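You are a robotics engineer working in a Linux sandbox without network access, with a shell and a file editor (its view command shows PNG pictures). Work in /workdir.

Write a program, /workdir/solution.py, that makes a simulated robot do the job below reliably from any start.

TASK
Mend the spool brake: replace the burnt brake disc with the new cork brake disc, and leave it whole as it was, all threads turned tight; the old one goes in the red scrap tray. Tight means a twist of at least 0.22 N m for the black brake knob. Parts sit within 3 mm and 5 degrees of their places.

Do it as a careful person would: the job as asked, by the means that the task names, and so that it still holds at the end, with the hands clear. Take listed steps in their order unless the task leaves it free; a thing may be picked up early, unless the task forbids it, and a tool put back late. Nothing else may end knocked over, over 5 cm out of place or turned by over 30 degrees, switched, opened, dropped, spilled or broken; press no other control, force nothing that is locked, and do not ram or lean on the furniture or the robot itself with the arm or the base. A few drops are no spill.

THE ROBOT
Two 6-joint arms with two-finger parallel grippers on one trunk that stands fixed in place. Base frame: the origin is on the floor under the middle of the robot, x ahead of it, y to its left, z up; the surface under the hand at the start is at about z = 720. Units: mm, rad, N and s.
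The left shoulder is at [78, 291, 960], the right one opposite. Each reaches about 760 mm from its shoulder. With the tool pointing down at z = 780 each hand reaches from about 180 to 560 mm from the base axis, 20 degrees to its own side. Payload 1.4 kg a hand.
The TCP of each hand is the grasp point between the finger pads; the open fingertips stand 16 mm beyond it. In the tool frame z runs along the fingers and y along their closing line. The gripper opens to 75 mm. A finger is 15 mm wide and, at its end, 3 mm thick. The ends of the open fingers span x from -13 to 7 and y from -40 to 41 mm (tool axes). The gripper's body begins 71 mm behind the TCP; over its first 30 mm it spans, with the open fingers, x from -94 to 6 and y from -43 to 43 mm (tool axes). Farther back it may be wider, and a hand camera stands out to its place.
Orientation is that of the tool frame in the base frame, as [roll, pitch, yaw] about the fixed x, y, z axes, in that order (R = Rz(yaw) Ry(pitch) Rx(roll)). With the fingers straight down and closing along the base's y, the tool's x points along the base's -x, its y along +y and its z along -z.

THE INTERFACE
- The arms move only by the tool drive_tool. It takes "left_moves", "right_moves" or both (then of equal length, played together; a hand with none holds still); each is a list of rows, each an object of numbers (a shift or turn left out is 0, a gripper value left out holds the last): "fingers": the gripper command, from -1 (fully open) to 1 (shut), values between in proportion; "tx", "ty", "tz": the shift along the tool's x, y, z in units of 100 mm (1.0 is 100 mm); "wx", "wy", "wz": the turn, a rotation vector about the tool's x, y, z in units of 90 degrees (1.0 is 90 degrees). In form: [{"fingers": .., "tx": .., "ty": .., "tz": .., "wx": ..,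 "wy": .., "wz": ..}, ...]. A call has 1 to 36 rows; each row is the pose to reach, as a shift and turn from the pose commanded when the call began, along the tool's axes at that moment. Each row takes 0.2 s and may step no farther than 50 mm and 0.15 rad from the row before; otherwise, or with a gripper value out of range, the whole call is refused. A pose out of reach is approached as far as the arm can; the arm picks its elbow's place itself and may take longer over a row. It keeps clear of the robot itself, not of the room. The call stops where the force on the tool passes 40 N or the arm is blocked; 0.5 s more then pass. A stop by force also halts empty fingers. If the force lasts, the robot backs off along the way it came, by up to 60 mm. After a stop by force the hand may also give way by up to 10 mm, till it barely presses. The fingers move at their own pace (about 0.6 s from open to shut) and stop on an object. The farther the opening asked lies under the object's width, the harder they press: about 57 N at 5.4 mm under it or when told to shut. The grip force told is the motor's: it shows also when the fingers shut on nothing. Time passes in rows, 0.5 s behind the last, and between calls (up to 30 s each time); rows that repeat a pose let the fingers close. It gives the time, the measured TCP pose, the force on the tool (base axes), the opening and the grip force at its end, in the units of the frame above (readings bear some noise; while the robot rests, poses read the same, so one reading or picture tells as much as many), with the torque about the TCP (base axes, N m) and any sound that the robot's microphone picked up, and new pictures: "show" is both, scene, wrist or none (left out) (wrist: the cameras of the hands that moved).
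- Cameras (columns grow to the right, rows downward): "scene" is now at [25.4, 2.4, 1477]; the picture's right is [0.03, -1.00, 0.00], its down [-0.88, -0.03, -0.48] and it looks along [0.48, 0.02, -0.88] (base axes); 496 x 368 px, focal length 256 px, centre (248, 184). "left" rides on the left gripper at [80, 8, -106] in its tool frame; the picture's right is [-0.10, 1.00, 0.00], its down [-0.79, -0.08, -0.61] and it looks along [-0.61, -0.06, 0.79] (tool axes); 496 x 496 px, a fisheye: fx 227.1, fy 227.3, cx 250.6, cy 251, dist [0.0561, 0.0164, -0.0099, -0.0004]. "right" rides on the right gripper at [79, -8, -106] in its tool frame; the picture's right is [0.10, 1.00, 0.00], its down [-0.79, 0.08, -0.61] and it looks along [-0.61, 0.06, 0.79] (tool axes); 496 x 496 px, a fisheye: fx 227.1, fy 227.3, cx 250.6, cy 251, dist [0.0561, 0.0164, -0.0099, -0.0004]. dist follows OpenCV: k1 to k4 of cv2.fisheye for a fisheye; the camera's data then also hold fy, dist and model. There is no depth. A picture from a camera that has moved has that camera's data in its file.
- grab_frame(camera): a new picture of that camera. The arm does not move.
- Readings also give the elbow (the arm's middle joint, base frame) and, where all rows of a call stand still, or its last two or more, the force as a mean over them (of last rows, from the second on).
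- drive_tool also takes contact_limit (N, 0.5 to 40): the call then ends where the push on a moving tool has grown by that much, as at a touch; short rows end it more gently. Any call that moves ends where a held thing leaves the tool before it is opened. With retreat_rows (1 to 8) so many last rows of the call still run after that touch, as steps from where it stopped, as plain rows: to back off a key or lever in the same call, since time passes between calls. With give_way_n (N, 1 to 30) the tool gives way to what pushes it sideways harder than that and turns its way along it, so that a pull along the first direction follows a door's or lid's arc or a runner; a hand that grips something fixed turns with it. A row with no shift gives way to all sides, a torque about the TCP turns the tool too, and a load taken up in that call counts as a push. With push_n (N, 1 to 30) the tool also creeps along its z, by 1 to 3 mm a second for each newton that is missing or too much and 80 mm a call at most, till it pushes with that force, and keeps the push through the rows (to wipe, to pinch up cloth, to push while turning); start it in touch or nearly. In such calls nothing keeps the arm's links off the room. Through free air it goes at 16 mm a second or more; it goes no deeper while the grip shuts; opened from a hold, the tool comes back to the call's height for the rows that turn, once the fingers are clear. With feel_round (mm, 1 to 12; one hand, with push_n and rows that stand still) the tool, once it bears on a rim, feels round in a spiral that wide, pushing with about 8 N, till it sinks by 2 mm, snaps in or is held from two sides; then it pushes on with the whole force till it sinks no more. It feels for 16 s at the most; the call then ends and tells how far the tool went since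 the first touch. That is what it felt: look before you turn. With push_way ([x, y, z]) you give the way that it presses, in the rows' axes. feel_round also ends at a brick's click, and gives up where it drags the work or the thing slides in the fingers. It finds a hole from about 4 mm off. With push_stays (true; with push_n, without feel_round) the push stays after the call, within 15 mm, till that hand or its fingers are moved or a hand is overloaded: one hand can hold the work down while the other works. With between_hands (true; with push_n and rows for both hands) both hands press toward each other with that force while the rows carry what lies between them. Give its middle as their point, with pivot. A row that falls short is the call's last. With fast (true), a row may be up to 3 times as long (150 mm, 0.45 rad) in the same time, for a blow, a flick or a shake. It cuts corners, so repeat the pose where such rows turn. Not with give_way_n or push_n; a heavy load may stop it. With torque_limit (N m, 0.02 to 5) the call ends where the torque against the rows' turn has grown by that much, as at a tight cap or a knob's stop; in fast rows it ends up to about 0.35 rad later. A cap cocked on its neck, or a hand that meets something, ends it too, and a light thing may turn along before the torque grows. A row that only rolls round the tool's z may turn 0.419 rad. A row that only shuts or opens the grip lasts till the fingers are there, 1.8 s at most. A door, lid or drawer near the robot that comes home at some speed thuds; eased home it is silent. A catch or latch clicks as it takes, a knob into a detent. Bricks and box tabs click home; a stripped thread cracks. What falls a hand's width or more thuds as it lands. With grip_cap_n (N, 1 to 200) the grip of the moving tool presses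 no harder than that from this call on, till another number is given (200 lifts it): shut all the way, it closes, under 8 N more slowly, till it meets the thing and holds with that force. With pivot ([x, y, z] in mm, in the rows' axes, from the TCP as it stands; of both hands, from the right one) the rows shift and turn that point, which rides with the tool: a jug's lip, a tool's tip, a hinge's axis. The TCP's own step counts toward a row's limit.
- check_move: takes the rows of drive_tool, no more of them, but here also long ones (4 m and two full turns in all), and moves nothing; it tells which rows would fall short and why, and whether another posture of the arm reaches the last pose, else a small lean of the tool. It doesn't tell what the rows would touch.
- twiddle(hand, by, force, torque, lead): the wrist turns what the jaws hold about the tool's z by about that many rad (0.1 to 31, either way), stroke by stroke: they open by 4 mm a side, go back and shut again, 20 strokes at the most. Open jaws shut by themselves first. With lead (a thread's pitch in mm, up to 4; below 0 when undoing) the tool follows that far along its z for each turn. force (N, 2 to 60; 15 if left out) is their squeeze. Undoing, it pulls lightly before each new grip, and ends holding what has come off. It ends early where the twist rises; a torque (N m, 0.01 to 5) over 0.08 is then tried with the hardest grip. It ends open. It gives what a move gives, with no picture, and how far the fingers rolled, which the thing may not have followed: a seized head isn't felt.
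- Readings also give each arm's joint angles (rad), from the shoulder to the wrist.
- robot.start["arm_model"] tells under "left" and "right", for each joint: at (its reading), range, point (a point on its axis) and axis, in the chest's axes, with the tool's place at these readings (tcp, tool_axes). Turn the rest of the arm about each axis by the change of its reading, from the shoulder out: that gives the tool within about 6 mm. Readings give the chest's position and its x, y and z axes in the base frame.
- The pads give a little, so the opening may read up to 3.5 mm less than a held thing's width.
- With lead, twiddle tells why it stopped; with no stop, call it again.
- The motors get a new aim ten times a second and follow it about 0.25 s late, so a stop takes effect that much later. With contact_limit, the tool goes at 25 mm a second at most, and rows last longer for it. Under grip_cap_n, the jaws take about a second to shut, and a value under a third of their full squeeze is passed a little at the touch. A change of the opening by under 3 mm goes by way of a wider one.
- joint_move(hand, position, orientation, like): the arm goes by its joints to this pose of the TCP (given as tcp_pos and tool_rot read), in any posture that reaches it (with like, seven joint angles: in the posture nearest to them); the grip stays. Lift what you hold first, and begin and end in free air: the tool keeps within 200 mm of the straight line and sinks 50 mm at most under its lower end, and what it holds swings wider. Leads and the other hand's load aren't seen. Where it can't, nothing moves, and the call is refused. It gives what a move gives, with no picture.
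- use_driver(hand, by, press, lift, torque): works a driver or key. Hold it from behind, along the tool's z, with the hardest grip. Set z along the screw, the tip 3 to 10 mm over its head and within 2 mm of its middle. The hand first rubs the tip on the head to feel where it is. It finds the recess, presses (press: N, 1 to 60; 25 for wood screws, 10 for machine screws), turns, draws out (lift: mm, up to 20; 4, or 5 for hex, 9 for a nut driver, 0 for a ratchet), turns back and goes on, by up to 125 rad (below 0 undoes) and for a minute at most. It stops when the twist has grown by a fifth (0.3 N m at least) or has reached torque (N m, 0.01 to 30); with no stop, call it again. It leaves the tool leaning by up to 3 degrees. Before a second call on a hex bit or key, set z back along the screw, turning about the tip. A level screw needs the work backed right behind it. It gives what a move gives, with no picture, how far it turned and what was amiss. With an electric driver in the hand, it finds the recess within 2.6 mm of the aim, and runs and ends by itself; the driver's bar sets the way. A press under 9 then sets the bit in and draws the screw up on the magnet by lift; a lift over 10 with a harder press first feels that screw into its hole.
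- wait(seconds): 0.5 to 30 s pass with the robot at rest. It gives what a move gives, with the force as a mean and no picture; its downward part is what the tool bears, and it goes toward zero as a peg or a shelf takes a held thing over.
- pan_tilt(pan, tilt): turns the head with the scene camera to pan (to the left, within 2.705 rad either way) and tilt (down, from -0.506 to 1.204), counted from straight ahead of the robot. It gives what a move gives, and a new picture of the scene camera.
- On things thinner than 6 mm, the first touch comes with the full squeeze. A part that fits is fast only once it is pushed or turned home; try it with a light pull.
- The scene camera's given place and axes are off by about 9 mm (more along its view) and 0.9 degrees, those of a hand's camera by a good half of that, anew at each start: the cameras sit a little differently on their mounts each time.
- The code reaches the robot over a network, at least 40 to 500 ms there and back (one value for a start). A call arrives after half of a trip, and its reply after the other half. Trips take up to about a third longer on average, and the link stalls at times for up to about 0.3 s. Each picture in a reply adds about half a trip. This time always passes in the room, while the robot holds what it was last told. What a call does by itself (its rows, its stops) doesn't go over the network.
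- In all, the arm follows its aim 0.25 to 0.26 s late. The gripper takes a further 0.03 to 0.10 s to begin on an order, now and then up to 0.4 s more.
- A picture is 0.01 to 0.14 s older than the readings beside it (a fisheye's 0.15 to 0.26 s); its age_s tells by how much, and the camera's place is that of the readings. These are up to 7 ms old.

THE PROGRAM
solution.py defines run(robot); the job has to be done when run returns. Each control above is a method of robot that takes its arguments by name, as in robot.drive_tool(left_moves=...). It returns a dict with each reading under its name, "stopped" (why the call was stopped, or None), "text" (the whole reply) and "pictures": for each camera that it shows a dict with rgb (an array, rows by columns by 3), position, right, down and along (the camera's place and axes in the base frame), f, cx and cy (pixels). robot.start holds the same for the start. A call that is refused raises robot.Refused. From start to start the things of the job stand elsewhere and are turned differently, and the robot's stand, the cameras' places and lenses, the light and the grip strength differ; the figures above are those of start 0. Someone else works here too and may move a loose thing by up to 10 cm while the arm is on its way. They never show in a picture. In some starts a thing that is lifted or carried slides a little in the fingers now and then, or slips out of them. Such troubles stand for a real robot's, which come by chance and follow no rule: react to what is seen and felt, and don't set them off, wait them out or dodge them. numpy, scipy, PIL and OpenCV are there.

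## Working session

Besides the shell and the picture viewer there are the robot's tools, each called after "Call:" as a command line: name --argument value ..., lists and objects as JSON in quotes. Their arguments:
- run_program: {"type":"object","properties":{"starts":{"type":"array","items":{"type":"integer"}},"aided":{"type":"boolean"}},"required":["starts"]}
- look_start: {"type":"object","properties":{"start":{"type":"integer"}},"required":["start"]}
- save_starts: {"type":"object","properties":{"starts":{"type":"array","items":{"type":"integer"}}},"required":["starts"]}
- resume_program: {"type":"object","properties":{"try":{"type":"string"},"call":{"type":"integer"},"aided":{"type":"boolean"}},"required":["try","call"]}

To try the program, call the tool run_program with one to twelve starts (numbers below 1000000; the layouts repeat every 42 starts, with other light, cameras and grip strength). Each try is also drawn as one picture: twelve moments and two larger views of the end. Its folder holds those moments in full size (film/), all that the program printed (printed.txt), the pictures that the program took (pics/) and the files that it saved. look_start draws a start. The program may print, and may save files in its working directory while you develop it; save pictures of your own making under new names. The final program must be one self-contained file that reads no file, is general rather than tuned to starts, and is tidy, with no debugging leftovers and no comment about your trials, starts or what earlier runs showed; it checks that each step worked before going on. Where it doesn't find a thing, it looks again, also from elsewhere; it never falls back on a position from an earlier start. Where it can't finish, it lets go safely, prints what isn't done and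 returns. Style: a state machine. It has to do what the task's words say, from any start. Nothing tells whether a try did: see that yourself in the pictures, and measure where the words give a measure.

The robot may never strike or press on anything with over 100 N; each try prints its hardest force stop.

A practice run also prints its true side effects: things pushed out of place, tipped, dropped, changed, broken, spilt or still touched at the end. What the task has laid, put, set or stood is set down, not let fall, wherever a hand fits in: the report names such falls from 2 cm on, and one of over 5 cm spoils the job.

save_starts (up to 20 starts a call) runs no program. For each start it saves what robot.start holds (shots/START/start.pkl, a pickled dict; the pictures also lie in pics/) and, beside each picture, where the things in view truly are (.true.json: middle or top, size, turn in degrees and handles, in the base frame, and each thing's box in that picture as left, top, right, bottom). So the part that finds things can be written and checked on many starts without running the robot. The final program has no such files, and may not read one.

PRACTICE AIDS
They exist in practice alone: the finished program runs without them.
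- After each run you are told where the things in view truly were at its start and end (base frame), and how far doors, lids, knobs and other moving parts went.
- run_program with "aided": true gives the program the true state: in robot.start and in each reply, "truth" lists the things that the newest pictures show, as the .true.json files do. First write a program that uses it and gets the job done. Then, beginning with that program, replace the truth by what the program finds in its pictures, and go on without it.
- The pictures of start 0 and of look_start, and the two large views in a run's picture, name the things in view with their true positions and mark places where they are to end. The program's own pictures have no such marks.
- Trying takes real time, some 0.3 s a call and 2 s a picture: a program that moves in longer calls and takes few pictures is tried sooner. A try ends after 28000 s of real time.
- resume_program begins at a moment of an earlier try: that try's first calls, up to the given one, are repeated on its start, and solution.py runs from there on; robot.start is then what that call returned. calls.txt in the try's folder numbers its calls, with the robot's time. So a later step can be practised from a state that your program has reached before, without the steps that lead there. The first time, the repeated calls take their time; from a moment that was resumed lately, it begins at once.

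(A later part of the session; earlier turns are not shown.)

Call:
run_program --starts '[2066,2067,2068,2069,2070,2071,2072,2073,2074,2075,2076,2077]'

```text
start 2066: the program ran to its end; ended at 776 s after 245 calls; force stops 0; side effects: none; picture: runs/047_start2066/film.png
truly, at the start (base frame, mm): orange spindle stand middle [522.0, 24.0, 761.0], turned -73.0 degrees; new cork brake disc middle [400.0, 268.0, 745.0], turned -92.0 degrees; grey spool hub middle [522.0, 24.0, 762.0], turned -73.0 degrees; black brake knob middle [522.0, 24.0, 804.0], turned -73.0 degrees; brake scrap top [398.0, -220.0, 724.0], turned -108.0 degrees; peg board middle [424.0, 224.0, 735.0], turned -92.0 degrees; red scrap tray middle [398.0, -220.0, 735.0], turned -108.0 degrees; folded blue t-shirt middle [477.0, 518.0, 749.0], turned -89.0 degrees; folded blue t-shirt middle [482.0, 522.0, 729.0], turned -91.0 degrees; blue work t-shirt middle [482.0, -442.0, 768.0]; grey laundry tray middle [460.0, -450.0, 750.0], turned 180.0 degrees
truly, at the end (base frame, mm): orange spindle stand middle [523.0, 23.0, 761.0], turned -73.0 degrees; grey spool hub middle [522.0, 23.0, 762.0], turned -73.0 degrees; red spring bush middle [522.0, 24.0, 786.0], turned -70.0 degrees; black brake knob middle [523.0, 23.0, 804.0], turned 6.0 degrees; burnt brake disc middle [405.0, -224.0, 727.0], turned -96.0 degrees; brake scrap top [403.0, -221.0, 724.0], turned -108.0 degrees; blue work t-shirt middle [482.0, -442.0, 768.0]; grey laundry tray middle [460.0, -450.0, 750.0], turned 180.0 degrees; folded blue t-shirt middle [477.0, 518.0, 749.0], turned -89.0 degrees; folded blue t-shirt middle [482.0, 522.0, 729.0], turned -91.0 degrees; red scrap tray middle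 [403.0, -221.0, 735.0], turned -108.0 degrees; peg board middle [424.0, 224.0, 735.0], turned -92.0 degrees

start 2067: the program ran to its end; ended at 897 s after 253 calls; force stops 0; side effects: none; picture: runs/047_start2067/film.png
truly, at the start (base frame, mm): orange spindle stand middle [246.0, -76.0, 761.0], turned -65.0 degrees; new cork brake disc middle [272.0, 203.0, 745.0], turned -101.0 degrees; grey spool hub middle [246.0, -76.0, 762.0], turned -65.0 degrees; red spring bush middle [246.0, -76.0, 786.0], turned -65.0 degrees; black brake knob middle [246.0, -76.0, 804.0], turned -65.0 degrees; brake scrap top [248.0, -291.0, 724.0], turned -87.0 degrees; red scrap tray middle [248.0, -291.0, 735.0], turned -87.0 degrees; peg board middle [288.0, 156.0, 735.0], turned -101.0 degrees; blue work t-shirt middle [332.0, -492.0, 768.0]; grey laundry tray middle [310.0, -500.0, 750.0], turned 180.0 degrees; spool brake leaflet middle [641.0, -12.0, 853.0], turned -92.0 degrees
truly, at the end (base frame, mm): orange spindle stand middle [246.0, -76.0, 761.0], turned -65.0 degrees; grey spool hub middle [246.0, -76.0, 762.0], turned -89.0 degrees; red spring bush middle [246.0, -77.0, 786.0], turned -64.0 degrees; black brake knob middle [246.0, -76.0, 804.0], turned -19.0 degrees; burnt brake disc middle [274.0, -300.0, 727.0], turned -129.0 degrees; brake scrap top [247.0, -301.0, 724.0], turned -87.0 degrees; blue work t-shirt middle [332.0, -492.0, 768.0]; folded blue t-shirt middle [327.0, 468.0, 749.0], turned -89.0 degrees; grey laundry tray middle [310.0, -500.0, 750.0], turned 180.0 degrees; folded blue t-shirt middle [332.0, 472.0, 729.0], turned -91.0 degrees; red scrap tray middle [247.0, -301.0, 735.0], turned -87.0 degrees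; peg board middle [288.0, 156.0, 735.0], turned -101.0 degrees; red towel middle [599.0, -532.0, 735.0]

start 2068: the program ran to its end; ended at 753 s after 230 calls; force stops 0; side effects: none; picture: runs/047_start2068/film.png
truly, at the start (base frame, mm): orange spindle stand middle [363.0, -107.0, 761.0], turned -97.0 degrees; new cork brake disc middle [305.0, 149.0, 745.0], turned -84.0 degrees; grey spool hub middle [363.0, -107.0, 762.0], turned -97.0 degrees; red spring bush middle [363.0, -107.0, 786.0], turned -97.0 degrees; black brake knob middle [363.0, -107.0, 804.0], turned -97.0 degrees; brake scrap top [255.0, -296.0, 724.0], turned -94.0 degrees; peg board middle [334.0, 109.0, 735.0], turned -84.0 degrees; red scrap tray middle [255.0, -296.0, 735.0], turned -94.0 degrees; blue work t-shirt middle [332.0, -542.0, 768.0]; grey laundry tray middle [310.0, -550.0, 750.0], turned 180.0 degrees; spool brake leaflet middle [651.0, -49.0, 853.0], turned -89.0 degrees; folded blue t-shirt middle [327.0, 418.0, 749.0], turned -89.0 degrees; folded blue t-shirt middle [332.0, 422.0, 729.0], turned -91.0 degrees
truly, at the end (base frame, mm): orange spindle stand middle [362.0, -107.0, 761.0], turned -96.0 degrees; new cork brake disc middle [363.0, -107.0, 741.0], turned -108.0 degrees; grey spool hub middle [363.0, -107.0, 762.0], turned -96.0 degrees; red spring bush middle [362.0, -108.0, 786.0], turned -98.0 degrees; black brake knob middle [362.0, -107.0, 804.0], turned -46.0 degrees; burnt brake disc middle [250.0, -292.0, 727.0], turned 174.0 degrees; brake scrap top [253.0, -296.0, 724.0], turned -94.0 degrees; blue work t-shirt middle [332.0, -542.0, 768.0]; folded blue t-shirt middle [327.0, 418.0, 749.0], turned -89.0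 degrees; grey laundry tray middle [310.0, -550.0, 750.0], turned 180.0 degrees; folded blue t-shirt middle [332.0, 422.0, 729.0], turned -91.0 degrees; red scrap tray middle [253.0, -296.0, 735.0], turned -94.0 degrees; red towel middle [598.0, -582.0, 735.0]

start 2069: the program ran to its end; ended at 819 s after 245 calls; force stops 0; side effects: none; picture: runs/047_start2069/film.png
truly, at the start (base frame, mm): orange spindle stand middle [470.0, -10.0, 761.0], turned -113.0 degrees; new cork brake disc middle [380.0, 283.0, 745.0], turned -88.0 degrees; grey spool hub middle [470.0, -10.0, 762.0], turned -113.0 degrees; black brake knob middle [470.0, -10.0, 804.0], turned -113.0 degrees; brake scrap top [440.0, -204.0, 724.0], turned -89.0 degrees; red scrap tray middle [440.0, -204.0, 735.0], turned -89.0 degrees; peg board middle [406.0, 240.0, 735.0], turned -88.0 degrees; blue work t-shirt middle [432.0, -442.0, 768.0]; grey laundry tray middle [410.0, -450.0, 750.0], turned 180.0 degrees; spool brake leaflet middle [719.0, -15.0, 853.0], turned -93.0 degrees
truly, at the end (base frame, mm): orange spindle stand middle [471.0, -11.0, 761.0], turned -115.0 degrees; grey spool hub middle [472.0, -11.0, 762.0], turned -114.0 degrees; red spring bush middle [472.0, -12.0, 786.0], turned -116.0 degrees; black brake knob middle [471.0, -11.0, 804.0], turned -60.0 degrees; burnt brake disc middle [444.0, -203.0, 727.0], turned -135.0 degrees; brake scrap top [439.0, -199.0, 724.0], turned -89.0 degrees; blue work t-shirt middle [432.0, -442.0, 768.0]; folded blue t-shirt middle [427.0, 518.0, 749.0], turned -89.0 degrees; grey laundry tray middle [410.0, -450.0, 750.0], turned 180.0 degrees; folded blue t-shirt middle [432.0, 522.0, 729.0],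 turned -91.0 degrees; peg board middle [406.0, 240.0, 735.0], turned -88.0 degrees; red scrap tray middle [439.0, -199.0, 735.0], turned -89.0 degrees

start 2070: the program ran to its end; ended at 731 s after 231 calls; force stops 0; side effects: none; picture: runs/047_start2070/film.png
truly, at the start (base frame, mm): orange spindle stand middle [419.0, 199.0, 761.0], turned -9.0 degrees; new cork brake disc middle [209.0, 398.0, 745.0], turned -42.0 degrees; grey spool hub middle [419.0, 199.0, 762.0], turned -9.0 degrees; red spring bush middle [419.0, 199.0, 786.0], turned -9.0 degrees; black brake knob middle [419.0, 199.0, 804.0], turned -9.0 degrees; brake scrap top [615.0, 88.0, 724.0], turned -33.0 degrees; peg board middle [257.0, 388.0, 735.0], turned -42.0 degrees; red scrap tray middle [615.0, 88.0, 735.0], turned -33.0 degrees; spool brake leaflet middle [672.0, 445.0, 853.0], turned -52.0 degrees; folded blue t-shirt middle [77.0, 597.0, 749.0], turned -44.0 degrees; folded blue t-shirt middle [78.0, 604.0, 729.0], turned -46.0 degrees
truly, at the end (base frame, mm): orange spindle stand middle [416.0, 197.0, 761.0], turned -7.0 degrees; grey spool hub middle [417.0, 197.0, 762.0], turned -6.0 degrees; red spring bush middle [416.0, 197.0, 786.0], turned -7.0 degrees; black brake knob middle [416.0, 197.0, 804.0], turned 54.0 degrees; burnt brake disc middle [608.0, 94.0, 727.0], turned -12.0 degrees; brake scrap top [617.0, 94.0, 724.0], turned -33.0 degrees; peg board middle [257.0, 388.0, 735.0], turned -42.0 degrees; folded blue t-shirt middle [77.0, 597.0, 749.0], turned -44.0 degrees; folded blue t-shirt middle [78.0, 604.0, 729.0], turned -46.0 degrees; yellow tray middle [343.0, 767.0, 735.0], turned -135.0 degrees

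start 2071: the program ran to its end; ended at 750 s after 227 calls; force stops 0; side effects: none; picture: runs/047_start2071/film.png
truly, at the start (base frame, mm): orange spindle stand middle [428.0, -10.0, 761.0], turned -56.0 degrees; new cork brake disc middle [374.0, 274.0, 745.0], turned -100.0 degrees; grey spool hub middle [428.0, -10.0, 762.0], turned -56.0 degrees; red spring bush middle [428.0, -10.0, 786.0], turned -56.0 degrees; black brake knob middle [428.0, -10.0, 804.0], turned -56.0 degrees; brake scrap top [478.0, -239.0, 724.0], turned -89.0 degrees; red scrap tray middle [478.0, -239.0, 735.0], turned -89.0 degrees; peg board middle [391.0, 228.0, 735.0], turned -100.0 degrees; blue work t-shirt middle [432.0, -442.0, 768.0]; grey laundry tray middle [410.0, -450.0, 750.0], turned 180.0 degrees; spool brake leaflet middle [723.0, -63.0, 853.0], turned -94.0 degrees
truly, at the end (base frame, mm): orange spindle stand middle [428.0, -10.0, 761.0], turned -56.0 degrees; grey spool hub middle [429.0, -10.0, 762.0], turned -56.0 degrees; red spring bush middle [428.0, -11.0, 786.0], turned -56.0 degrees; black brake knob middle [428.0, -10.0, 804.0], turned 4.0 degrees; burnt brake disc middle [480.0, -241.0, 727.0], turned -87.0 degrees; brake scrap top [478.0, -241.0, 724.0], turned -89.0 degrees; blue work t-shirt middle [432.0, -442.0, 768.0]; folded blue t-shirt middle [427.0, 518.0, 749.0], turned -89.0 degrees; grey laundry tray middle [410.0, -450.0, 750.0], turned 180.0 degrees; folded blue t-shirt middle [432.0, 522.0, 729.0], turned -91.0 degrees; peg board middle [391.0, 228.0, 735.0], turned -100.0 degrees; red scrap tray middle [478.0, -241.0, 735.0], turned -89.0 degrees

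start 2072: the program ran to its end; ended at 738 s after 239 calls; force stops 0; side effects: none; picture: runs/047_start2072/film.png
truly, at the start (base frame, mm): orange spindle stand middle [365.0, -142.0, 761.0], turned -95.0 degrees; new cork brake disc middle [247.0, 111.0, 745.0], turned -89.0 degrees; grey spool hub middle [365.0, -142.0, 762.0], turned -95.0 degrees; red spring bush middle [365.0, -142.0, 786.0], turned -95.0 degrees; black brake knob middle [365.0, -142.0, 804.0], turned -95.0 degrees; brake scrap top [251.0, -333.0, 724.0], turned -97.0 degrees; peg board middle [273.0, 69.0, 735.0], turned -89.0 degrees; red scrap tray middle [251.0, -333.0, 735.0], turned -97.0 degrees; blue work t-shirt middle [332.0, -592.0, 768.0]; grey laundry tray middle [310.0, -600.0, 750.0], turned 180.0 degrees; spool brake leaflet middle [623.0, -122.0, 853.0], turned -98.0 degrees; folded blue t-shirt middle [327.0, 368.0, 749.0], turned -89.0 degrees; folded blue t-shirt middle [332.0, 372.0, 729.0], turned -91.0 degrees; red towel middle [598.0, -632.0, 735.0]
truly, at the end (base frame, mm): orange spindle stand middle [365.0, -143.0, 761.0], turned -95.0 degrees; new cork brake disc middle [365.0, -143.0, 741.0], turned -130.0 degrees; grey spool hub middle [365.0, -143.0, 762.0], turned -96.0 degrees; red spring bush middle [365.0, -143.0, 786.0], turned -96.0 degrees; black brake knob middle [365.0, -143.0, 804.0], turned -37.0 degrees; burnt brake disc middle [251.0, -331.0, 727.0], turned 165.0 degrees; brake scrap top [250.0, -333.0, 724.0], turned -97.0 degrees; blue work t-shirt middle [332.0, -592.0, 768.0]; grey laundry tray middle [310.0, -600.0, 750.0], turned 180.0 degrees; folded blue t-shirt middle [327.0, 368.0, 749.0], turned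 -89.0 degrees; folded blue t-shirt middle [332.0, 372.0, 729.0], turned -91.0 degrees; red scrap tray middle [250.0, -333.0, 735.0], turned -97.0 degrees; red towel middle [598.0, -632.0, 735.0]

start 2073: the program ran to its end; ended at 733 s after 234 calls; force stops 0; side effects: none; picture: runs/047_start2073/film.png
truly, at the start (base frame, mm): orange spindle stand middle [452.0, 207.0, 761.0], turned -44.0 degrees; new cork brake disc middle [214.0, 393.0, 745.0], turned -42.0 degrees; grey spool hub middle [452.0, 207.0, 762.0], turned -44.0 degrees; red spring bush middle [452.0, 207.0, 786.0], turned -44.0 degrees; black brake knob middle [452.0, 207.0, 804.0], turned -44.0 degrees; brake scrap top [603.0, 75.0, 724.0], turned -62.0 degrees; peg board middle [262.0, 383.0, 735.0], turned -42.0 degrees; red scrap tray middle [603.0, 75.0, 735.0], turned -62.0 degrees; folded blue t-shirt middle [77.0, 597.0, 749.0], turned -44.0 degrees
truly, at the end (base frame, mm): orange spindle stand middle [453.0, 207.0, 761.0], turned -43.0 degrees; grey spool hub middle [453.0, 207.0, 762.0], turned -43.0 degrees; red spring bush middle [453.0, 207.0, 786.0], turned -48.0 degrees; black brake knob middle [453.0, 207.0, 804.0], turned 11.0 degrees; burnt brake disc middle [602.0, 67.0, 727.0], turned -55.0 degrees; brake scrap top [603.0, 75.0, 724.0], turned -62.0 degrees; peg board middle [262.0, 383.0, 735.0], turned -42.0 degrees; folded blue t-shirt middle [77.0, 597.0, 749.0], turned -44.0 degrees; folded blue t-shirt middle [78.0, 604.0, 729.0], turned -46.0 degrees; yellow tray middle [343.0, 767.0, 735.0], turned -135.0 degrees

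start 2074: the program ran to its end; ended at 740 s after 234 calls; force stops 0; side effects: none; picture: runs/047_start2074/film.png
truly, at the start (base frame, mm): orange spindle stand middle [405.0, -87.0, 761.0], turned -115.0 degrees; new cork brake disc middle [298.0, 182.0, 745.0], turned -89.0 degrees; grey spool hub middle [405.0, -87.0, 762.0], turned -115.0 degrees; red spring bush middle [405.0, -87.0, 786.0], turned -115.0 degrees; black brake knob middle [405.0, -87.0, 804.0], turned -115.0 degrees; brake scrap top [300.0, -333.0, 724.0], turned -88.0 degrees; peg board middle [324.0, 140.0, 735.0], turned -89.0 degrees; red scrap tray middle [300.0, -333.0, 735.0], turned -88.0 degrees; blue work t-shirt middle [382.0, -542.0, 768.0]; grey laundry tray middle [360.0, -550.0, 750.0], turned 180.0 degrees; folded blue t-shirt middle [377.0, 418.0, 749.0], turned -89.0 degrees; spool brake leaflet middle [694.0, -88.0, 853.0], turned -105.0 degrees; folded blue t-shirt middle [382.0, 422.0, 729.0], turned -91.0 degrees
truly, at the end (base frame, mm): orange spindle stand middle [404.0, -87.0, 761.0], turned -115.0 degrees; new cork brake disc middle [404.0, -87.0, 741.0], turned -101.0 degrees; grey spool hub middle [404.0, -87.0, 762.0], turned -114.0 degrees; red spring bush middle [404.0, -87.0, 786.0], turned -110.0 degrees; black brake knob middle [404.0, -87.0, 804.0], turned -60.0 degrees; burnt brake disc middle [301.0, -337.0, 727.0], turned -150.0 degrees; brake scrap top [300.0, -341.0, 724.0], turned -88.0 degrees; blue work t-shirt middle [382.0, -542.0, 768.0]; folded blue t-shirt middle [377.0, 418.0, 749.0], turned -89.0 degrees; grey laundry tray middle [360.0, -550.0, 750.0], turned 180.0 degrees; folded blue t-shirt middle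 [382.0, 422.0, 729.0], turned -91.0 degrees; red scrap tray middle [300.0, -341.0, 735.0], turned -88.0 degrees; peg board middle [324.0, 140.0, 735.0], turned -89.0 degrees

start 2075: the program ran to its end; ended at 845 s after 241 calls; force stops 0; side effects: none; picture: runs/047_start2075/film.png
truly, at the start (base frame, mm): orange spindle stand middle [500.0, -134.0, 761.0], turned -112.0 degrees; new cork brake disc middle [450.0, 178.0, 745.0], turned -90.0 degrees; grey spool hub middle [500.0, -134.0, 762.0], turned -112.0 degrees; red spring bush middle [500.0, -134.0, 786.0], turned -112.0 degrees; black brake knob middle [500.0, -134.0, 804.0], turned -112.0 degrees; brake scrap top [404.0, -339.0, 724.0], turned -95.0 degrees; red scrap tray middle [404.0, -339.0, 735.0], turned -95.0 degrees; peg board middle [475.0, 135.0, 735.0], turned -90.0 degrees; blue work t-shirt middle [482.0, -542.0, 768.0]; grey laundry tray middle [460.0, -550.0, 750.0], turned 180.0 degrees
truly, at the end (base frame, mm): orange spindle stand middle [500.0, -134.0, 761.0], turned -112.0 degrees; new cork brake disc middle [500.0, -134.0, 741.0], turned -147.0 degrees; grey spool hub middle [500.0, -134.0, 762.0], turned -113.0 degrees; red spring bush middle [500.0, -134.0, 786.0], turned -113.0 degrees; black brake knob middle [500.0, -134.0, 804.0], turned -67.0 degrees; burnt brake disc middle [404.0, -338.0, 727.0], turned -139.0 degrees; brake scrap top [404.0, -339.0, 724.0], turned -95.0 degrees; blue work t-shirt middle [482.0, -542.0, 768.0]; grey laundry tray middle [460.0, -550.0, 750.0], turned 180.0 degrees; folded blue t-shirt middle [477.0, 418.0, 749.0], turned -89.0 degrees; folded blue t-shirt middle [482.0, 422.0, 729.0], turned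 -91.0 degrees; red scrap tray middle [404.0, -339.0, 735.0], turned -95.0 degrees

start 2076: the program ran to its end; ended at 791 s after 241 calls; force stops 0; side effects: none; picture: runs/047_start2076/film.png
truly, at the start (base frame, mm): orange spindle stand middle [489.0, 27.0, 761.0], turned -62.0 degrees; new cork brake disc middle [360.0, 278.0, 745.0], turned -89.0 degrees; grey spool hub middle [489.0, 27.0, 762.0], turned -62.0 degrees; red spring bush middle [489.0, 27.0, 786.0], turned -62.0 degrees; black brake knob middle [489.0, 27.0, 804.0], turned -62.0 degrees; brake scrap top [363.0, -167.0, 724.0], turned -89.0 degrees; red scrap tray middle [363.0, -167.0, 735.0], turned -89.0 degrees; peg board middle [386.0, 236.0, 735.0], turned -89.0 degrees; blue work t-shirt middle [432.0, -442.0, 768.0]; grey laundry tray middle [410.0, -450.0, 750.0], turned 180.0 degrees
truly, at the end (base frame, mm): orange spindle stand middle [489.0, 29.0, 761.0], turned -61.0 degrees; grey spool hub middle [489.0, 29.0, 762.0], turned -64.0 degrees; red spring bush middle [489.0, 29.0, 786.0], turned -66.0 degrees; black brake knob middle [489.0, 29.0, 804.0], turned -1.0 degrees; burnt brake disc middle [367.0, -169.0, 727.0], turned -75.0 degrees; brake scrap top [365.0, -167.0, 724.0], turned -89.0 degrees; blue work t-shirt middle [432.0, -442.0, 768.0]; folded blue t-shirt middle [427.0, 518.0, 749.0], turned -89.0 degrees; grey laundry tray middle [410.0, -450.0, 750.0], turned 180.0 degrees; folded blue t-shirt middle [432.0, 522.0, 729.0], turned -91.0 degrees; peg board middle [386.0, 236.0, 735.0], turned -89.0 degrees; red scrap tray middle [365.0, -167.0, 735.0], turned -89.0 degrees

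start 2077: the program ran to its end; ended at 831 s after 235 calls; force stops 0; side effects: none; picture: runs/047_start2077/film.png
truly, at the start (base frame, mm): orange spindle stand middle [368.0, -62.0, 761.0], turned -77.0 degrees; new cork brake disc middle [287.0, 184.0, 745.0], turned -90.0 degrees; grey spool hub middle [368.0, -62.0, 762.0], turned -77.0 degrees; red spring bush middle [368.0, -62.0, 786.0], turned -77.0 degrees; black brake knob middle [368.0, -62.0, 804.0], turned -77.0 degrees; brake scrap top [357.0, -262.0, 724.0], turned -117.0 degrees; red scrap tray middle [357.0, -262.0, 735.0], turned -117.0 degrees; peg board middle [312.0, 141.0, 735.0], turned -90.0 degrees; spool brake leaflet middle [620.0, -217.0, 853.0], turned -98.0 degrees; blue work t-shirt middle [332.0, -542.0, 768.0]; grey laundry tray middle [310.0, -550.0, 750.0], turned 180.0 degrees; folded blue t-shirt middle [327.0, 418.0, 749.0], turned -89.0 degrees; folded blue t-shirt middle [332.0, 422.0, 729.0], turned -91.0 degrees
truly, at the end (base frame, mm): orange spindle stand middle [368.0, -62.0, 761.0], turned -77.0 degrees; grey spool hub middle [368.0, -63.0, 762.0], turned -74.0 degrees; red spring bush middle [368.0, -63.0, 786.0], turned -77.0 degrees; black brake knob middle [368.0, -62.0, 804.0], turned -14.0 degrees; burnt brake disc middle [355.0, -259.0, 727.0], turned -107.0 degrees; brake scrap top [356.0, -258.0, 724.0], turned -117.0 degrees; blue work t-shirt middle [332.0, -542.0, 768.0]; folded blue t-shirt middle [327.0, 418.0, 749.0], turned -89.0 degrees; grey laundry tray middle [310.0, -550.0, 750.0], turned 180.0 degrees; folded blue t-shirt middle [332.0, 422.0, 729.0], turned -91.0 degrees; red scrap tray middle [356.0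, -258.0, 735.0], turned -117.0 degrees; red towel middle [598.0, -582.0, 735.0]; peg board middle [312.0, 141.0, 735.0], turned -90.0 degrees
```

```bash
cd /workdir; wc -c runs/047_*/printed.txt | tail -13; cmp solution.py runs/047_start2067/solution.py && echo same; ls runs/047_start2067/film; grep -n -i "start [0-9]\|trial\|debug\|todo\|open(\|pickle" solution.py; grep -n "print(" solution.py
```

```text
0 runs/047_start2066/printed.txt
0 runs/047_start2067/printed.txt
0 runs/047_start2068/printed.txt
0 runs/047_start2069/printed.txt
0 runs/047_start2070/printed.txt
0 runs/047_start2071/printed.txt
0 runs/047_start2072/printed.txt
0 runs/047_start2073/printed.txt
0 runs/047_start2074/printed.txt
0 runs/047_start2075/printed.txt
0 runs/047_start2076/printed.txt
0 runs/047_start2077/printed.txt
0 total
same
00_0s.png
01_30s.png
02_73s.png
03_105s.png
04_156s.png
05_203s.png
06_293s.png
07_369s.png
08_516s.png
09_641s.png
10_836s.png
11_897s.png
1815:        print(f"Gave up ({trouble}). Not done: {undone or 'taking the hand away'}")
```

View /workdir/runs/047_start2067/film.png

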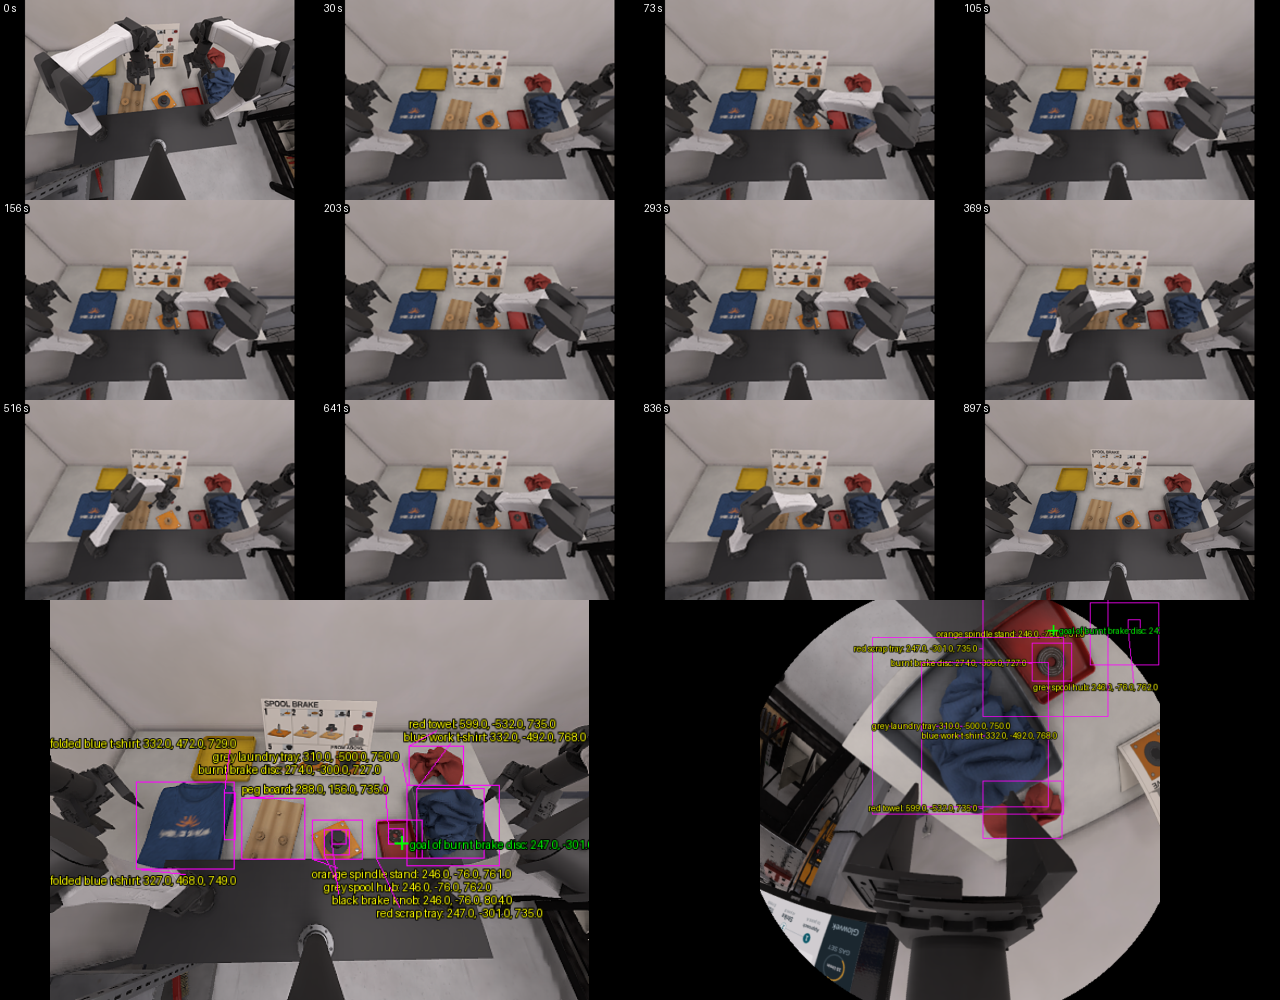

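Call:
run_program --starts '[2079,2081,2083,2085,2087,2089,2091,2093,2095,2097,2099,2103]'

```text
start 2079: the program ran to its end; ended at 807 s after 233 calls; force stops 0; side effects: none; picture: runs/048_start2079/film.png
truly, at the start (base frame, mm): orange spindle stand middle [322.0, 6.0, 761.0], turned -59.0 degrees; new cork brake disc middle [364.0, 259.0, 745.0], turned -95.0 degrees; grey spool hub middle [322.0, 6.0, 762.0], turned -59.0 degrees; red spring bush middle [322.0, 6.0, 786.0], turned -59.0 degrees; black brake knob middle [322.0, 6.0, 804.0], turned -59.0 degrees; brake scrap top [433.0, -219.0, 724.0], turned -83.0 degrees; red scrap tray middle [433.0, -219.0, 735.0], turned -83.0 degrees; peg board middle [385.0, 214.0, 735.0], turned -95.0 degrees; blue work t-shirt middle [382.0, -442.0, 768.0]; grey laundry tray middle [360.0, -450.0, 750.0], turned 180.0 degrees; spool brake leaflet middle [679.0, -83.0, 853.0], turned -101.0 degrees
truly, at the end (base frame, mm): orange spindle stand middle [322.0, 6.0, 761.0], turned -59.0 degrees; grey spool hub middle [321.0, 6.0, 762.0], turned -59.0 degrees; red spring bush middle [322.0, 6.0, 786.0], turned -62.0 degrees; black brake knob middle [322.0, 6.0, 804.0], turned 8.0 degrees; burnt brake disc middle [431.0, -213.0, 727.0], turned -96.0 degrees; brake scrap top [431.0, -210.0, 724.0], turned -83.0 degrees; blue work t-shirt middle [382.0, -442.0, 768.0]; folded blue t-shirt middle [377.0, 518.0, 749.0], turned -89.0 degrees; grey laundry tray middle [360.0, -450.0, 750.0], turned 180.0 degrees; folded blue t-shirt middle [382.0, 522.0, 729.0], turned -91.0 degrees; peg board middle [385.0, 214.0, 735.0], turned -95.0 degrees; red scrap tray middle [431.0, -210.0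, 735.0], turned -83.0 degrees

start 2081: the program ran to its end; ended at 684 s after 224 calls; force stops 0; side effects: none; picture: runs/048_start2081/film.png
truly, at the start (base frame, mm): orange spindle stand middle [355.0, -154.0, 761.0], turned -81.0 degrees; new cork brake disc middle [311.0, 141.0, 745.0], turned -89.0 degrees; grey spool hub middle [355.0, -154.0, 762.0], turned -81.0 degrees; red spring bush middle [355.0, -154.0, 786.0], turned -81.0 degrees; black brake knob middle [355.0, -154.0, 804.0], turned -81.0 degrees; brake scrap top [308.0, -337.0, 724.0], turned -97.0 degrees; peg board middle [337.0, 98.0, 735.0], turned -89.0 degrees; red scrap tray middle [308.0, -337.0, 735.0], turned -97.0 degrees; spool brake leaflet middle [641.0, -112.0, 853.0], turned -81.0 degrees; blue work t-shirt middle [332.0, -592.0, 768.0]; grey laundry tray middle [310.0, -600.0, 750.0], turned 180.0 degrees; folded blue t-shirt middle [327.0, 368.0, 749.0], turned -89.0 degrees
truly, at the end (base frame, mm): orange spindle stand middle [355.0, -154.0, 761.0], turned -81.0 degrees; new cork brake disc middle [355.0, -154.0, 741.0], turned -123.0 degrees; grey spool hub middle [354.0, -154.0, 762.0], turned -80.0 degrees; red spring bush middle [354.0, -154.0, 786.0], turned -80.0 degrees; black brake knob middle [355.0, -154.0, 804.0], turned -37.0 degrees; burnt brake disc middle [306.0, -346.0, 727.0], turned -117.0 degrees; brake scrap top [306.0, -347.0, 724.0], turned -97.0 degrees; blue work t-shirt middle [332.0, -592.0, 768.0]; grey laundry tray middle [310.0, -600.0, 750.0], turned 180.0 degrees; folded blue t-shirt middle [327.0, 368.0, 749.0], turned -89.0 degrees; folded blue t-shirt middle [332.0, 372.0, 729.0], turned -91.0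 degrees; red scrap tray middle [306.0, -347.0, 735.0], turned -97.0 degrees; red towel middle [598.0, -632.0, 735.0]

start 2083: the program ran to its end; ended at 786 s after 235 calls; force stops 0; side effects: none; picture: runs/048_start2083/film.png
truly, at the start (base frame, mm): orange spindle stand middle [327.0, -76.0, 761.0], turned -83.0 degrees; new cork brake disc middle [322.0, 171.0, 745.0], turned -95.0 degrees; grey spool hub middle [327.0, -76.0, 762.0], turned -83.0 degrees; red spring bush middle [327.0, -76.0, 786.0], turned -83.0 degrees; black brake knob middle [327.0, -76.0, 804.0], turned -83.0 degrees; brake scrap top [288.0, -307.0, 724.0], turned -89.0 degrees; red scrap tray middle [288.0, -307.0, 735.0], turned -89.0 degrees; peg board middle [343.0, 126.0, 735.0], turned -95.0 degrees; blue work t-shirt middle [382.0, -542.0, 768.0]; grey laundry tray middle [360.0, -550.0, 750.0], turned 180.0 degrees; spool brake leaflet middle [698.0, -98.0, 853.0], turned -104.0 degrees; folded blue t-shirt middle [377.0, 418.0, 749.0], turned -89.0 degrees
truly, at the end (base frame, mm): orange spindle stand middle [325.0, -78.0, 761.0], turned -81.0 degrees; grey spool hub middle [325.0, -78.0, 762.0], turned -83.0 degrees; red spring bush middle [326.0, -78.0, 786.0], turned -82.0 degrees; black brake knob middle [325.0, -78.0, 804.0], turned -29.0 degrees; burnt brake disc middle [292.0, -315.0, 727.0], turned -131.0 degrees; brake scrap top [288.0, -315.0, 724.0], turned -89.0 degrees; blue work t-shirt middle [382.0, -542.0, 768.0]; grey laundry tray middle [360.0, -550.0, 750.0], turned 180.0 degrees; folded blue t-shirt middle [377.0, 418.0, 749.0], turned -89.0 degrees; folded blue t-shirt middle [382.0, 422.0, 729.0], turned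 -91.0 degrees; red scrap tray middle [288.0, -315.0, 735.0], turned -89.0 degrees

start 2085: the program ran to its end; ended at 761 s after 244 calls; force stops 0; side effects: none; picture: runs/048_start2085/film.png
truly, at the start (base frame, mm): orange spindle stand middle [465.0, 0.0, 761.0], turned -72.0 degrees; new cork brake disc middle [456.0, 253.0, 745.0], turned -86.0 degrees; grey spool hub middle [465.0, 0.0, 762.0], turned -72.0 degrees; black brake knob middle [465.0, 0.0, 804.0], turned -72.0 degrees; brake scrap top [488.0, -206.0, 724.0], turned -106.0 degrees; peg board middle [484.0, 212.0, 735.0], turned -86.0 degrees; red scrap tray middle [488.0, -206.0, 735.0], turned -106.0 degrees
truly, at the end (base frame, mm): orange spindle stand middle [464.0, 0.0, 761.0], turned -73.0 degrees; grey spool hub middle [464.0, 0.0, 762.0], turned -73.0 degrees; red spring bush middle [464.0, 0.0, 786.0], turned -73.0 degrees; black brake knob middle [464.0, 0.0, 804.0], turned -59.0 degrees; burnt brake disc middle [488.0, -208.0, 727.0], turned -96.0 degrees; brake scrap top [488.0, -206.0, 724.0], turned -106.0 degrees; blue work t-shirt middle [532.0, -442.0, 768.0]; grey laundry tray middle [510.0, -450.0, 750.0], turned 180.0 degrees; folded blue t-shirt middle [527.0, 517.0, 749.0], turned -89.0 degrees; folded blue t-shirt middle [532.0, 522.0, 729.0], turned -91.0 degrees; peg board middle [484.0, 212.0, 735.0], turned -86.0 degrees

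start 2087: the program ran to its end; ended at 728 s after 233 calls; force stops 0; side effects: none; picture: runs/048_start2087/film.png
truly, at the start (base frame, mm): orange spindle stand middle [422.0, -89.0, 761.0], turned -115.0 degrees; new cork brake disc middle [313.0, 179.0, 745.0], turned -89.0 degrees; grey spool hub middle [422.0, -89.0, 762.0], turned -115.0 degrees; red spring bush middle [422.0, -89.0, 786.0], turned -115.0 degrees; black brake knob middle [422.0, -89.0, 804.0], turned -115.0 degrees; brake scrap top [410.0, -279.0, 724.0], turned -98.0 degrees; peg board middle [339.0, 137.0, 735.0], turned -89.0 degrees; red scrap tray middle [410.0, -279.0, 735.0], turned -98.0 degrees; blue work t-shirt middle [382.0, -492.0, 768.0]; spool brake leaflet middle [673.0, -127.0, 853.0], turned -98.0 degrees; grey laundry tray middle [360.0, -500.0, 750.0], turned 180.0 degrees; folded blue t-shirt middle [377.0, 468.0, 749.0], turned -89.0 degrees
truly, at the end (base frame, mm): orange spindle stand middle [421.0, -90.0, 761.0], turned -116.0 degrees; grey spool hub middle [421.0, -90.0, 762.0], turned -115.0 degrees; red spring bush middle [422.0, -90.0, 786.0], turned -117.0 degrees; black brake knob middle [421.0, -90.0, 804.0], turned -61.0 degrees; burnt brake disc middle [413.0, -276.0, 727.0], turned -144.0 degrees; brake scrap top [410.0, -270.0, 724.0], turned -98.0 degrees; blue work t-shirt middle [382.0, -492.0, 768.0]; folded blue t-shirt middle [377.0, 468.0, 749.0], turned -89.0 degrees; grey laundry tray middle [360.0, -500.0, 750.0], turned 180.0 degrees; folded blue t-shirt middle [382.0, 472.0, 729.0], turned -91.0 degrees; red scrap tray middle [410.0, -270.0, 735.0], turned -98.0 degrees; peg board middle [339.0, 137.0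, 735.0], turned -89.0 degrees

start 2089: the program ran to its end; ended at 725 s after 238 calls; force stops 0; side effects: none; picture: runs/048_start2089/film.png
truly, at the start (base frame, mm): orange spindle stand middle [380.0, -114.0, 761.0], turned -134.0 degrees; new cork brake disc middle [309.0, 153.0, 745.0], turned -95.0 degrees; grey spool hub middle [380.0, -114.0, 762.0], turned -134.0 degrees; red spring bush middle [380.0, -114.0, 786.0], turned -134.0 degrees; black brake knob middle [380.0, -114.0, 804.0], turned -134.0 degrees; brake scrap top [363.0, -328.0, 724.0], turned -102.0 degrees; peg board middle [330.0, 108.0, 735.0], turned -95.0 degrees; red scrap tray middle [363.0, -328.0, 735.0], turned -102.0 degrees; spool brake leaflet middle [664.0, -44.0, 853.0], turned -104.0 degrees; blue work t-shirt middle [382.0, -542.0, 768.0]
truly, at the end (base frame, mm): orange spindle stand middle [379.0, -114.0, 761.0], turned -134.0 degrees; new cork brake disc middle [380.0, -113.0, 741.0], turned -114.0 degrees; grey spool hub middle [379.0, -113.0, 762.0], turned -134.0 degrees; red spring bush middle [379.0, -114.0, 786.0], turned -134.0 degrees; black brake knob middle [379.0, -114.0, 804.0], turned -76.0 degrees; burnt brake disc middle [365.0, -320.0, 727.0], turned -170.0 degrees; brake scrap top [365.0, -318.0, 724.0], turned -102.0 degrees; blue work t-shirt middle [382.0, -542.0, 768.0]; grey laundry tray middle [360.0, -550.0, 750.0], turned 180.0 degrees; folded blue t-shirt middle [377.0, 418.0, 749.0], turned -89.0 degrees; folded blue t-shirt middle [382.0, 422.0, 729.0], turned -91.0 degrees; red scrap tray middle [365.0, -318.0, 735.0], turned -102.0 degrees

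start 2091: the program ran to its end; ended at 707 s after 236 calls; force stops 0; side effects: none; picture: runs/048_start2091/film.png
truly, at the start (base frame, mm): orange spindle stand middle [403.0, 167.0, 761.0], turned 2.0 degrees; new cork brake disc middle [198.0, 384.0, 745.0], turned -45.0 degrees; grey spool hub middle [403.0, 167.0, 762.0], turned 2.0 degrees; red spring bush middle [403.0, 167.0, 786.0], turned 2.0 degrees; black brake knob middle [403.0, 167.0, 804.0], turned 2.0 degrees; brake scrap top [560.0, 27.0, 724.0], turned -43.0 degrees; peg board middle [246.0, 372.0, 735.0], turned -45.0 degrees; spool brake leaflet middle [583.0, 418.0, 853.0], turned -46.0 degrees; red scrap tray middle [560.0, 27.0, 735.0], turned -43.0 degrees; folded blue t-shirt middle [42.0, 562.0, 749.0], turned -44.0 degrees; yellow tray middle [308.0, 732.0, 735.0], turned -135.0 degrees; folded blue t-shirt middle [42.0, 569.0, 729.0], turned -46.0 degrees
truly, at the end (base frame, mm): orange spindle stand middle [403.0, 166.0, 761.0], turned 3.0 degrees; grey spool hub middle [403.0, 166.0, 762.0], turned 2.0 degrees; red spring bush middle [403.0, 166.0, 786.0], turned 2.0 degrees; black brake knob middle [403.0, 166.0, 804.0], turned -10.0 degrees; burnt brake disc middle [556.0, 27.0, 727.0], turned -6.0 degrees; brake scrap top [560.0, 27.0, 724.0], turned -43.0 degrees; peg board middle [246.0, 372.0, 735.0], turned -45.0 degrees; folded blue t-shirt middle [42.0, 562.0, 749.0], turned -44.0 degrees; folded blue t-shirt middle [42.0, 569.0, 729.0], turned -46.0 degrees; yellow tray middle [308.0, 732.0, 735.0], turned -135.0 degrees; spool brake leaflet middle [583.0, 418.0, 853.0], turned -46.0 degrees

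start 2093: the program ran to its end; ended at 738 s after 231 calls; force stops 0; side effects: none; picture: runs/048_start2093/film.png
truly, at the start (base frame, mm): orange spindle stand middle [408.0, 31.0, 761.0], turned -75.0 degrees; new cork brake disc middle [351.0, 270.0, 745.0], turned -89.0 degrees; grey spool hub middle [408.0, 31.0, 762.0], turned -75.0 degrees; red spring bush middle [408.0, 31.0, 786.0], turned -75.0 degrees; black brake knob middle [408.0, 31.0, 804.0], turned -75.0 degrees; brake scrap top [295.0, -154.0, 724.0], turned -77.0 degrees; red scrap tray middle [295.0, -154.0, 735.0], turned -77.0 degrees; peg board middle [377.0, 227.0, 735.0], turned -89.0 degrees; folded blue t-shirt middle [377.0, 518.0, 749.0], turned -89.0 degrees; blue work t-shirt middle [382.0, -442.0, 768.0]; folded blue t-shirt middle [382.0, 522.0, 729.0], turned -91.0 degrees; spool brake leaflet middle [666.0, -68.0, 853.0], turned -78.0 degrees; grey laundry tray middle [360.0, -450.0, 750.0], turned 180.0 degrees
truly, at the end (base frame, mm): orange spindle stand middle [409.0, 31.0, 761.0], turned -75.0 degrees; grey spool hub middle [408.0, 31.0, 762.0], turned -75.0 degrees; red spring bush middle [408.0, 31.0, 786.0], turned -75.0 degrees; black brake knob middle [409.0, 31.0, 804.0], turned 10.0 degrees; burnt brake disc middle [294.0, -151.0, 727.0], turned -86.0 degrees; brake scrap top [290.0, -147.0, 724.0], turned -77.0 degrees; blue work t-shirt middle [382.0, -442.0, 768.0]; folded blue t-shirt middle [377.0, 518.0, 749.0], turned -89.0 degrees; grey laundry tray middle [360.0, -450.0, 750.0], turned 180.0 degrees; folded blue t-shirt middle [382.0, 522.0, 729.0], turned -91.0 degrees; peg board middle [377.0, 227.0, 735.0], turned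 -89.0 degrees; red scrap tray middle [290.0, -147.0, 735.0], turned -77.0 degrees

start 2095: the program ran to its end; ended at 774 s after 235 calls; force stops 0; side effects: none; picture: runs/048_start2095/film.png
truly, at the start (base frame, mm): orange spindle stand middle [454.0, -112.0, 761.0], turned -69.0 degrees; new cork brake disc middle [450.0, 152.0, 745.0], turned -85.0 degrees; grey spool hub middle [454.0, -112.0, 762.0], turned -69.0 degrees; red spring bush middle [454.0, -112.0, 786.0], turned -69.0 degrees; black brake knob middle [454.0, -112.0, 804.0], turned -69.0 degrees; brake scrap top [474.0, -303.0, 724.0], turned -86.0 degrees; peg board middle [479.0, 112.0, 735.0], turned -85.0 degrees; red scrap tray middle [474.0, -303.0, 735.0], turned -86.0 degrees; blue work t-shirt middle [482.0, -542.0, 768.0]; folded blue t-shirt middle [477.0, 418.0, 749.0], turned -89.0 degrees; grey laundry tray middle [460.0, -550.0, 750.0], turned 180.0 degrees; folded blue t-shirt middle [482.0, 422.0, 729.0], turned -91.0 degrees
truly, at the end (base frame, mm): orange spindle stand middle [453.0, -113.0, 761.0], turned -69.0 degrees; new cork brake disc middle [454.0, -113.0, 741.0], turned -110.0 degrees; grey spool hub middle [453.0, -113.0, 762.0], turned -71.0 degrees; red spring bush middle [454.0, -113.0, 786.0], turned -71.0 degrees; black brake knob middle [453.0, -113.0, 804.0], turned 9.0 degrees; burnt brake disc middle [473.0, -305.0, 727.0], turned -99.0 degrees; brake scrap top [474.0, -303.0, 724.0], turned -86.0 degrees; blue work t-shirt middle [482.0, -542.0, 768.0]; folded blue t-shirt middle [477.0, 418.0, 749.0], turned -89.0 degrees; grey laundry tray middle [460.0, -550.0, 750.0], turned 180.0 degrees; folded blue t-shirt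 middle [482.0, 422.0, 729.0], turned -91.0 degrees; red scrap tray middle [474.0, -303.0, 735.0], turned -86.0 degrees

start 2097: the program ran to its end; ended at 738 s after 238 calls; force stops 0; side effects: none; picture: runs/048_start2097/film.png
truly, at the start (base frame, mm): orange spindle stand middle [469.0, -102.0, 761.0], turned -73.0 degrees; new cork brake disc middle [460.0, 161.0, 745.0], turned -93.0 degrees; grey spool hub middle [469.0, -102.0, 762.0], turned -73.0 degrees; red spring bush middle [469.0, -102.0, 786.0], turned -73.0 degrees; black brake knob middle [469.0, -102.0, 804.0], turned -73.0 degrees; brake scrap top [401.0, -286.0, 724.0], turned -91.0 degrees; red scrap tray middle [401.0, -286.0, 735.0], turned -91.0 degrees; peg board middle [483.0, 117.0, 735.0], turned -93.0 degrees
truly, at the end (base frame, mm): orange spindle stand middle [469.0, -102.0, 761.0], turned -73.0 degrees; new cork brake disc middle [469.0, -102.0, 741.0], turned -120.0 degrees; grey spool hub middle [469.0, -102.0, 762.0], turned -76.0 degrees; red spring bush middle [469.0, -102.0, 786.0], turned -77.0 degrees; black brake knob middle [469.0, -102.0, 804.0], turned -21.0 degrees; burnt brake disc middle [401.0, -288.0, 727.0], turned -99.0 degrees; brake scrap top [401.0, -286.0, 724.0], turned -91.0 degrees; blue work t-shirt middle [482.0, -542.0, 768.0]; grey laundry tray middle [460.0, -550.0, 750.0], turned 180.0 degrees; folded blue t-shirt middle [477.0, 418.0, 749.0], turned -89.0 degrees; folded blue t-shirt middle [482.0, 422.0, 729.0], turned -91.0 degrees; red scrap tray middle [401.0, -286.0, 735.0], turned -91.0 degrees

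start 2099: the program ran to its end; ended at 496 s after 177 calls; force stops 0; side effects: brake hub is still touched; picture: runs/048_start2099/film.png
truly, at the start (base frame, mm): orange spindle stand middle [364.0, -94.0, 761.0], turned -49.0 degrees; new cork brake disc middle [281.0, 172.0, 745.0], turned -99.0 degrees; grey spool hub middle [364.0, -94.0, 762.0], turned -49.0 degrees; red spring bush middle [364.0, -94.0, 786.0], turned -49.0 degrees; black brake knob middle [364.0, -94.0, 804.0], turned -49.0 degrees; brake scrap top [406.0, -337.0, 724.0], turned -100.0 degrees; peg board middle [299.0, 126.0, 735.0], turned -99.0 degrees; red scrap tray middle [406.0, -337.0, 735.0], turned -100.0 degrees; spool brake leaflet middle [589.0, -19.0, 853.0], turned -87.0 degrees; blue work t-shirt middle [332.0, -542.0, 768.0]; grey laundry tray middle [310.0, -550.0, 750.0], turned 180.0 degrees; folded blue t-shirt middle [327.0, 418.0, 749.0], turned -89.0 degrees
truly, at the end (base frame, mm): orange spindle stand middle [364.0, -94.0, 761.0], turned -49.0 degrees; new cork brake disc middle [363.0, -94.0, 741.0], turned -131.0 degrees; grey spool hub middle [334.0, -101.0, 960.0], turned -69.0 degrees; red spring bush middle [270.0, -20.0, 726.0], turned -16.0 degrees; black brake knob middle [437.0, -197.0, 732.0], turned -104.0 degrees; burnt brake disc middle [406.0, -345.0, 727.0], turned -90.0 degrees; brake scrap top [406.0, -341.0, 724.0], turned -100.0 degrees; folded blue t-shirt middle [327.0, 418.0, 749.0], turned -89.0 degrees; folded blue t-shirt middle [332.0, 422.0, 729.0], turned -91.0 degrees; spool brake leaflet middle [589.0, -19.0, 853.0], turned -87.0 degrees; peg board middle [299.0, 126.0, 735.0], turned -99.0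 degrees; red scrap tray middle [406.0, -341.0, 735.0], turned -100.0 degrees
Gave up (the arm fell short). Not done: fitting the hub, fitting the bush, fitting the knob, tightening the knob

start 2103: the program ran to its end; ended at 797 s after 250 calls; force stops 0; side effects: none; picture: runs/048_start2103/film.png
truly, at the start (base frame, mm): orange spindle stand middle [480.0, -98.0, 761.0], turned -52.0 degrees; new cork brake disc middle [452.0, 181.0, 745.0], turned -93.0 degrees; grey spool hub middle [480.0, -98.0, 762.0], turned -52.0 degrees; black brake knob middle [480.0, -98.0, 804.0], turned -52.0 degrees; brake scrap top [467.0, -321.0, 724.0], turned -79.0 degrees; red scrap tray middle [467.0, -321.0, 735.0], turned -79.0 degrees; peg board middle [475.0, 137.0, 735.0], turned -93.0 degrees; blue work t-shirt middle [532.0, -542.0, 768.0]; grey laundry tray middle [510.0, -550.0, 750.0], turned 180.0 degrees
truly, at the end (base frame, mm): orange spindle stand middle [479.0, -98.0, 761.0], turned -52.0 degrees; new cork brake disc middle [479.0, -98.0, 741.0], turned 169.0 degrees; grey spool hub middle [479.0, -98.0, 762.0], turned -47.0 degrees; red spring bush middle [479.0, -98.0, 786.0], turned -49.0 degrees; black brake knob middle [479.0, -98.0, 804.0], turned 1.0 degrees; burnt brake disc middle [468.0, -329.0, 727.0], turned -81.0 degrees; brake scrap top [466.0, -330.0, 724.0], turned -79.0 degrees; blue work t-shirt middle [532.0, -542.0, 768.0]; grey laundry tray middle [510.0, -550.0, 750.0], turned 180.0 degrees; red scrap tray middle [466.0, -330.0, 735.0], turned -79.0 degrees; folded blue t-shirt middle [527.0, 417.0, 749.0], turned -89.0 degrees; folded blue t-shirt middle [532.0, 422.0, 729.0], turned -91.0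 degrees
```

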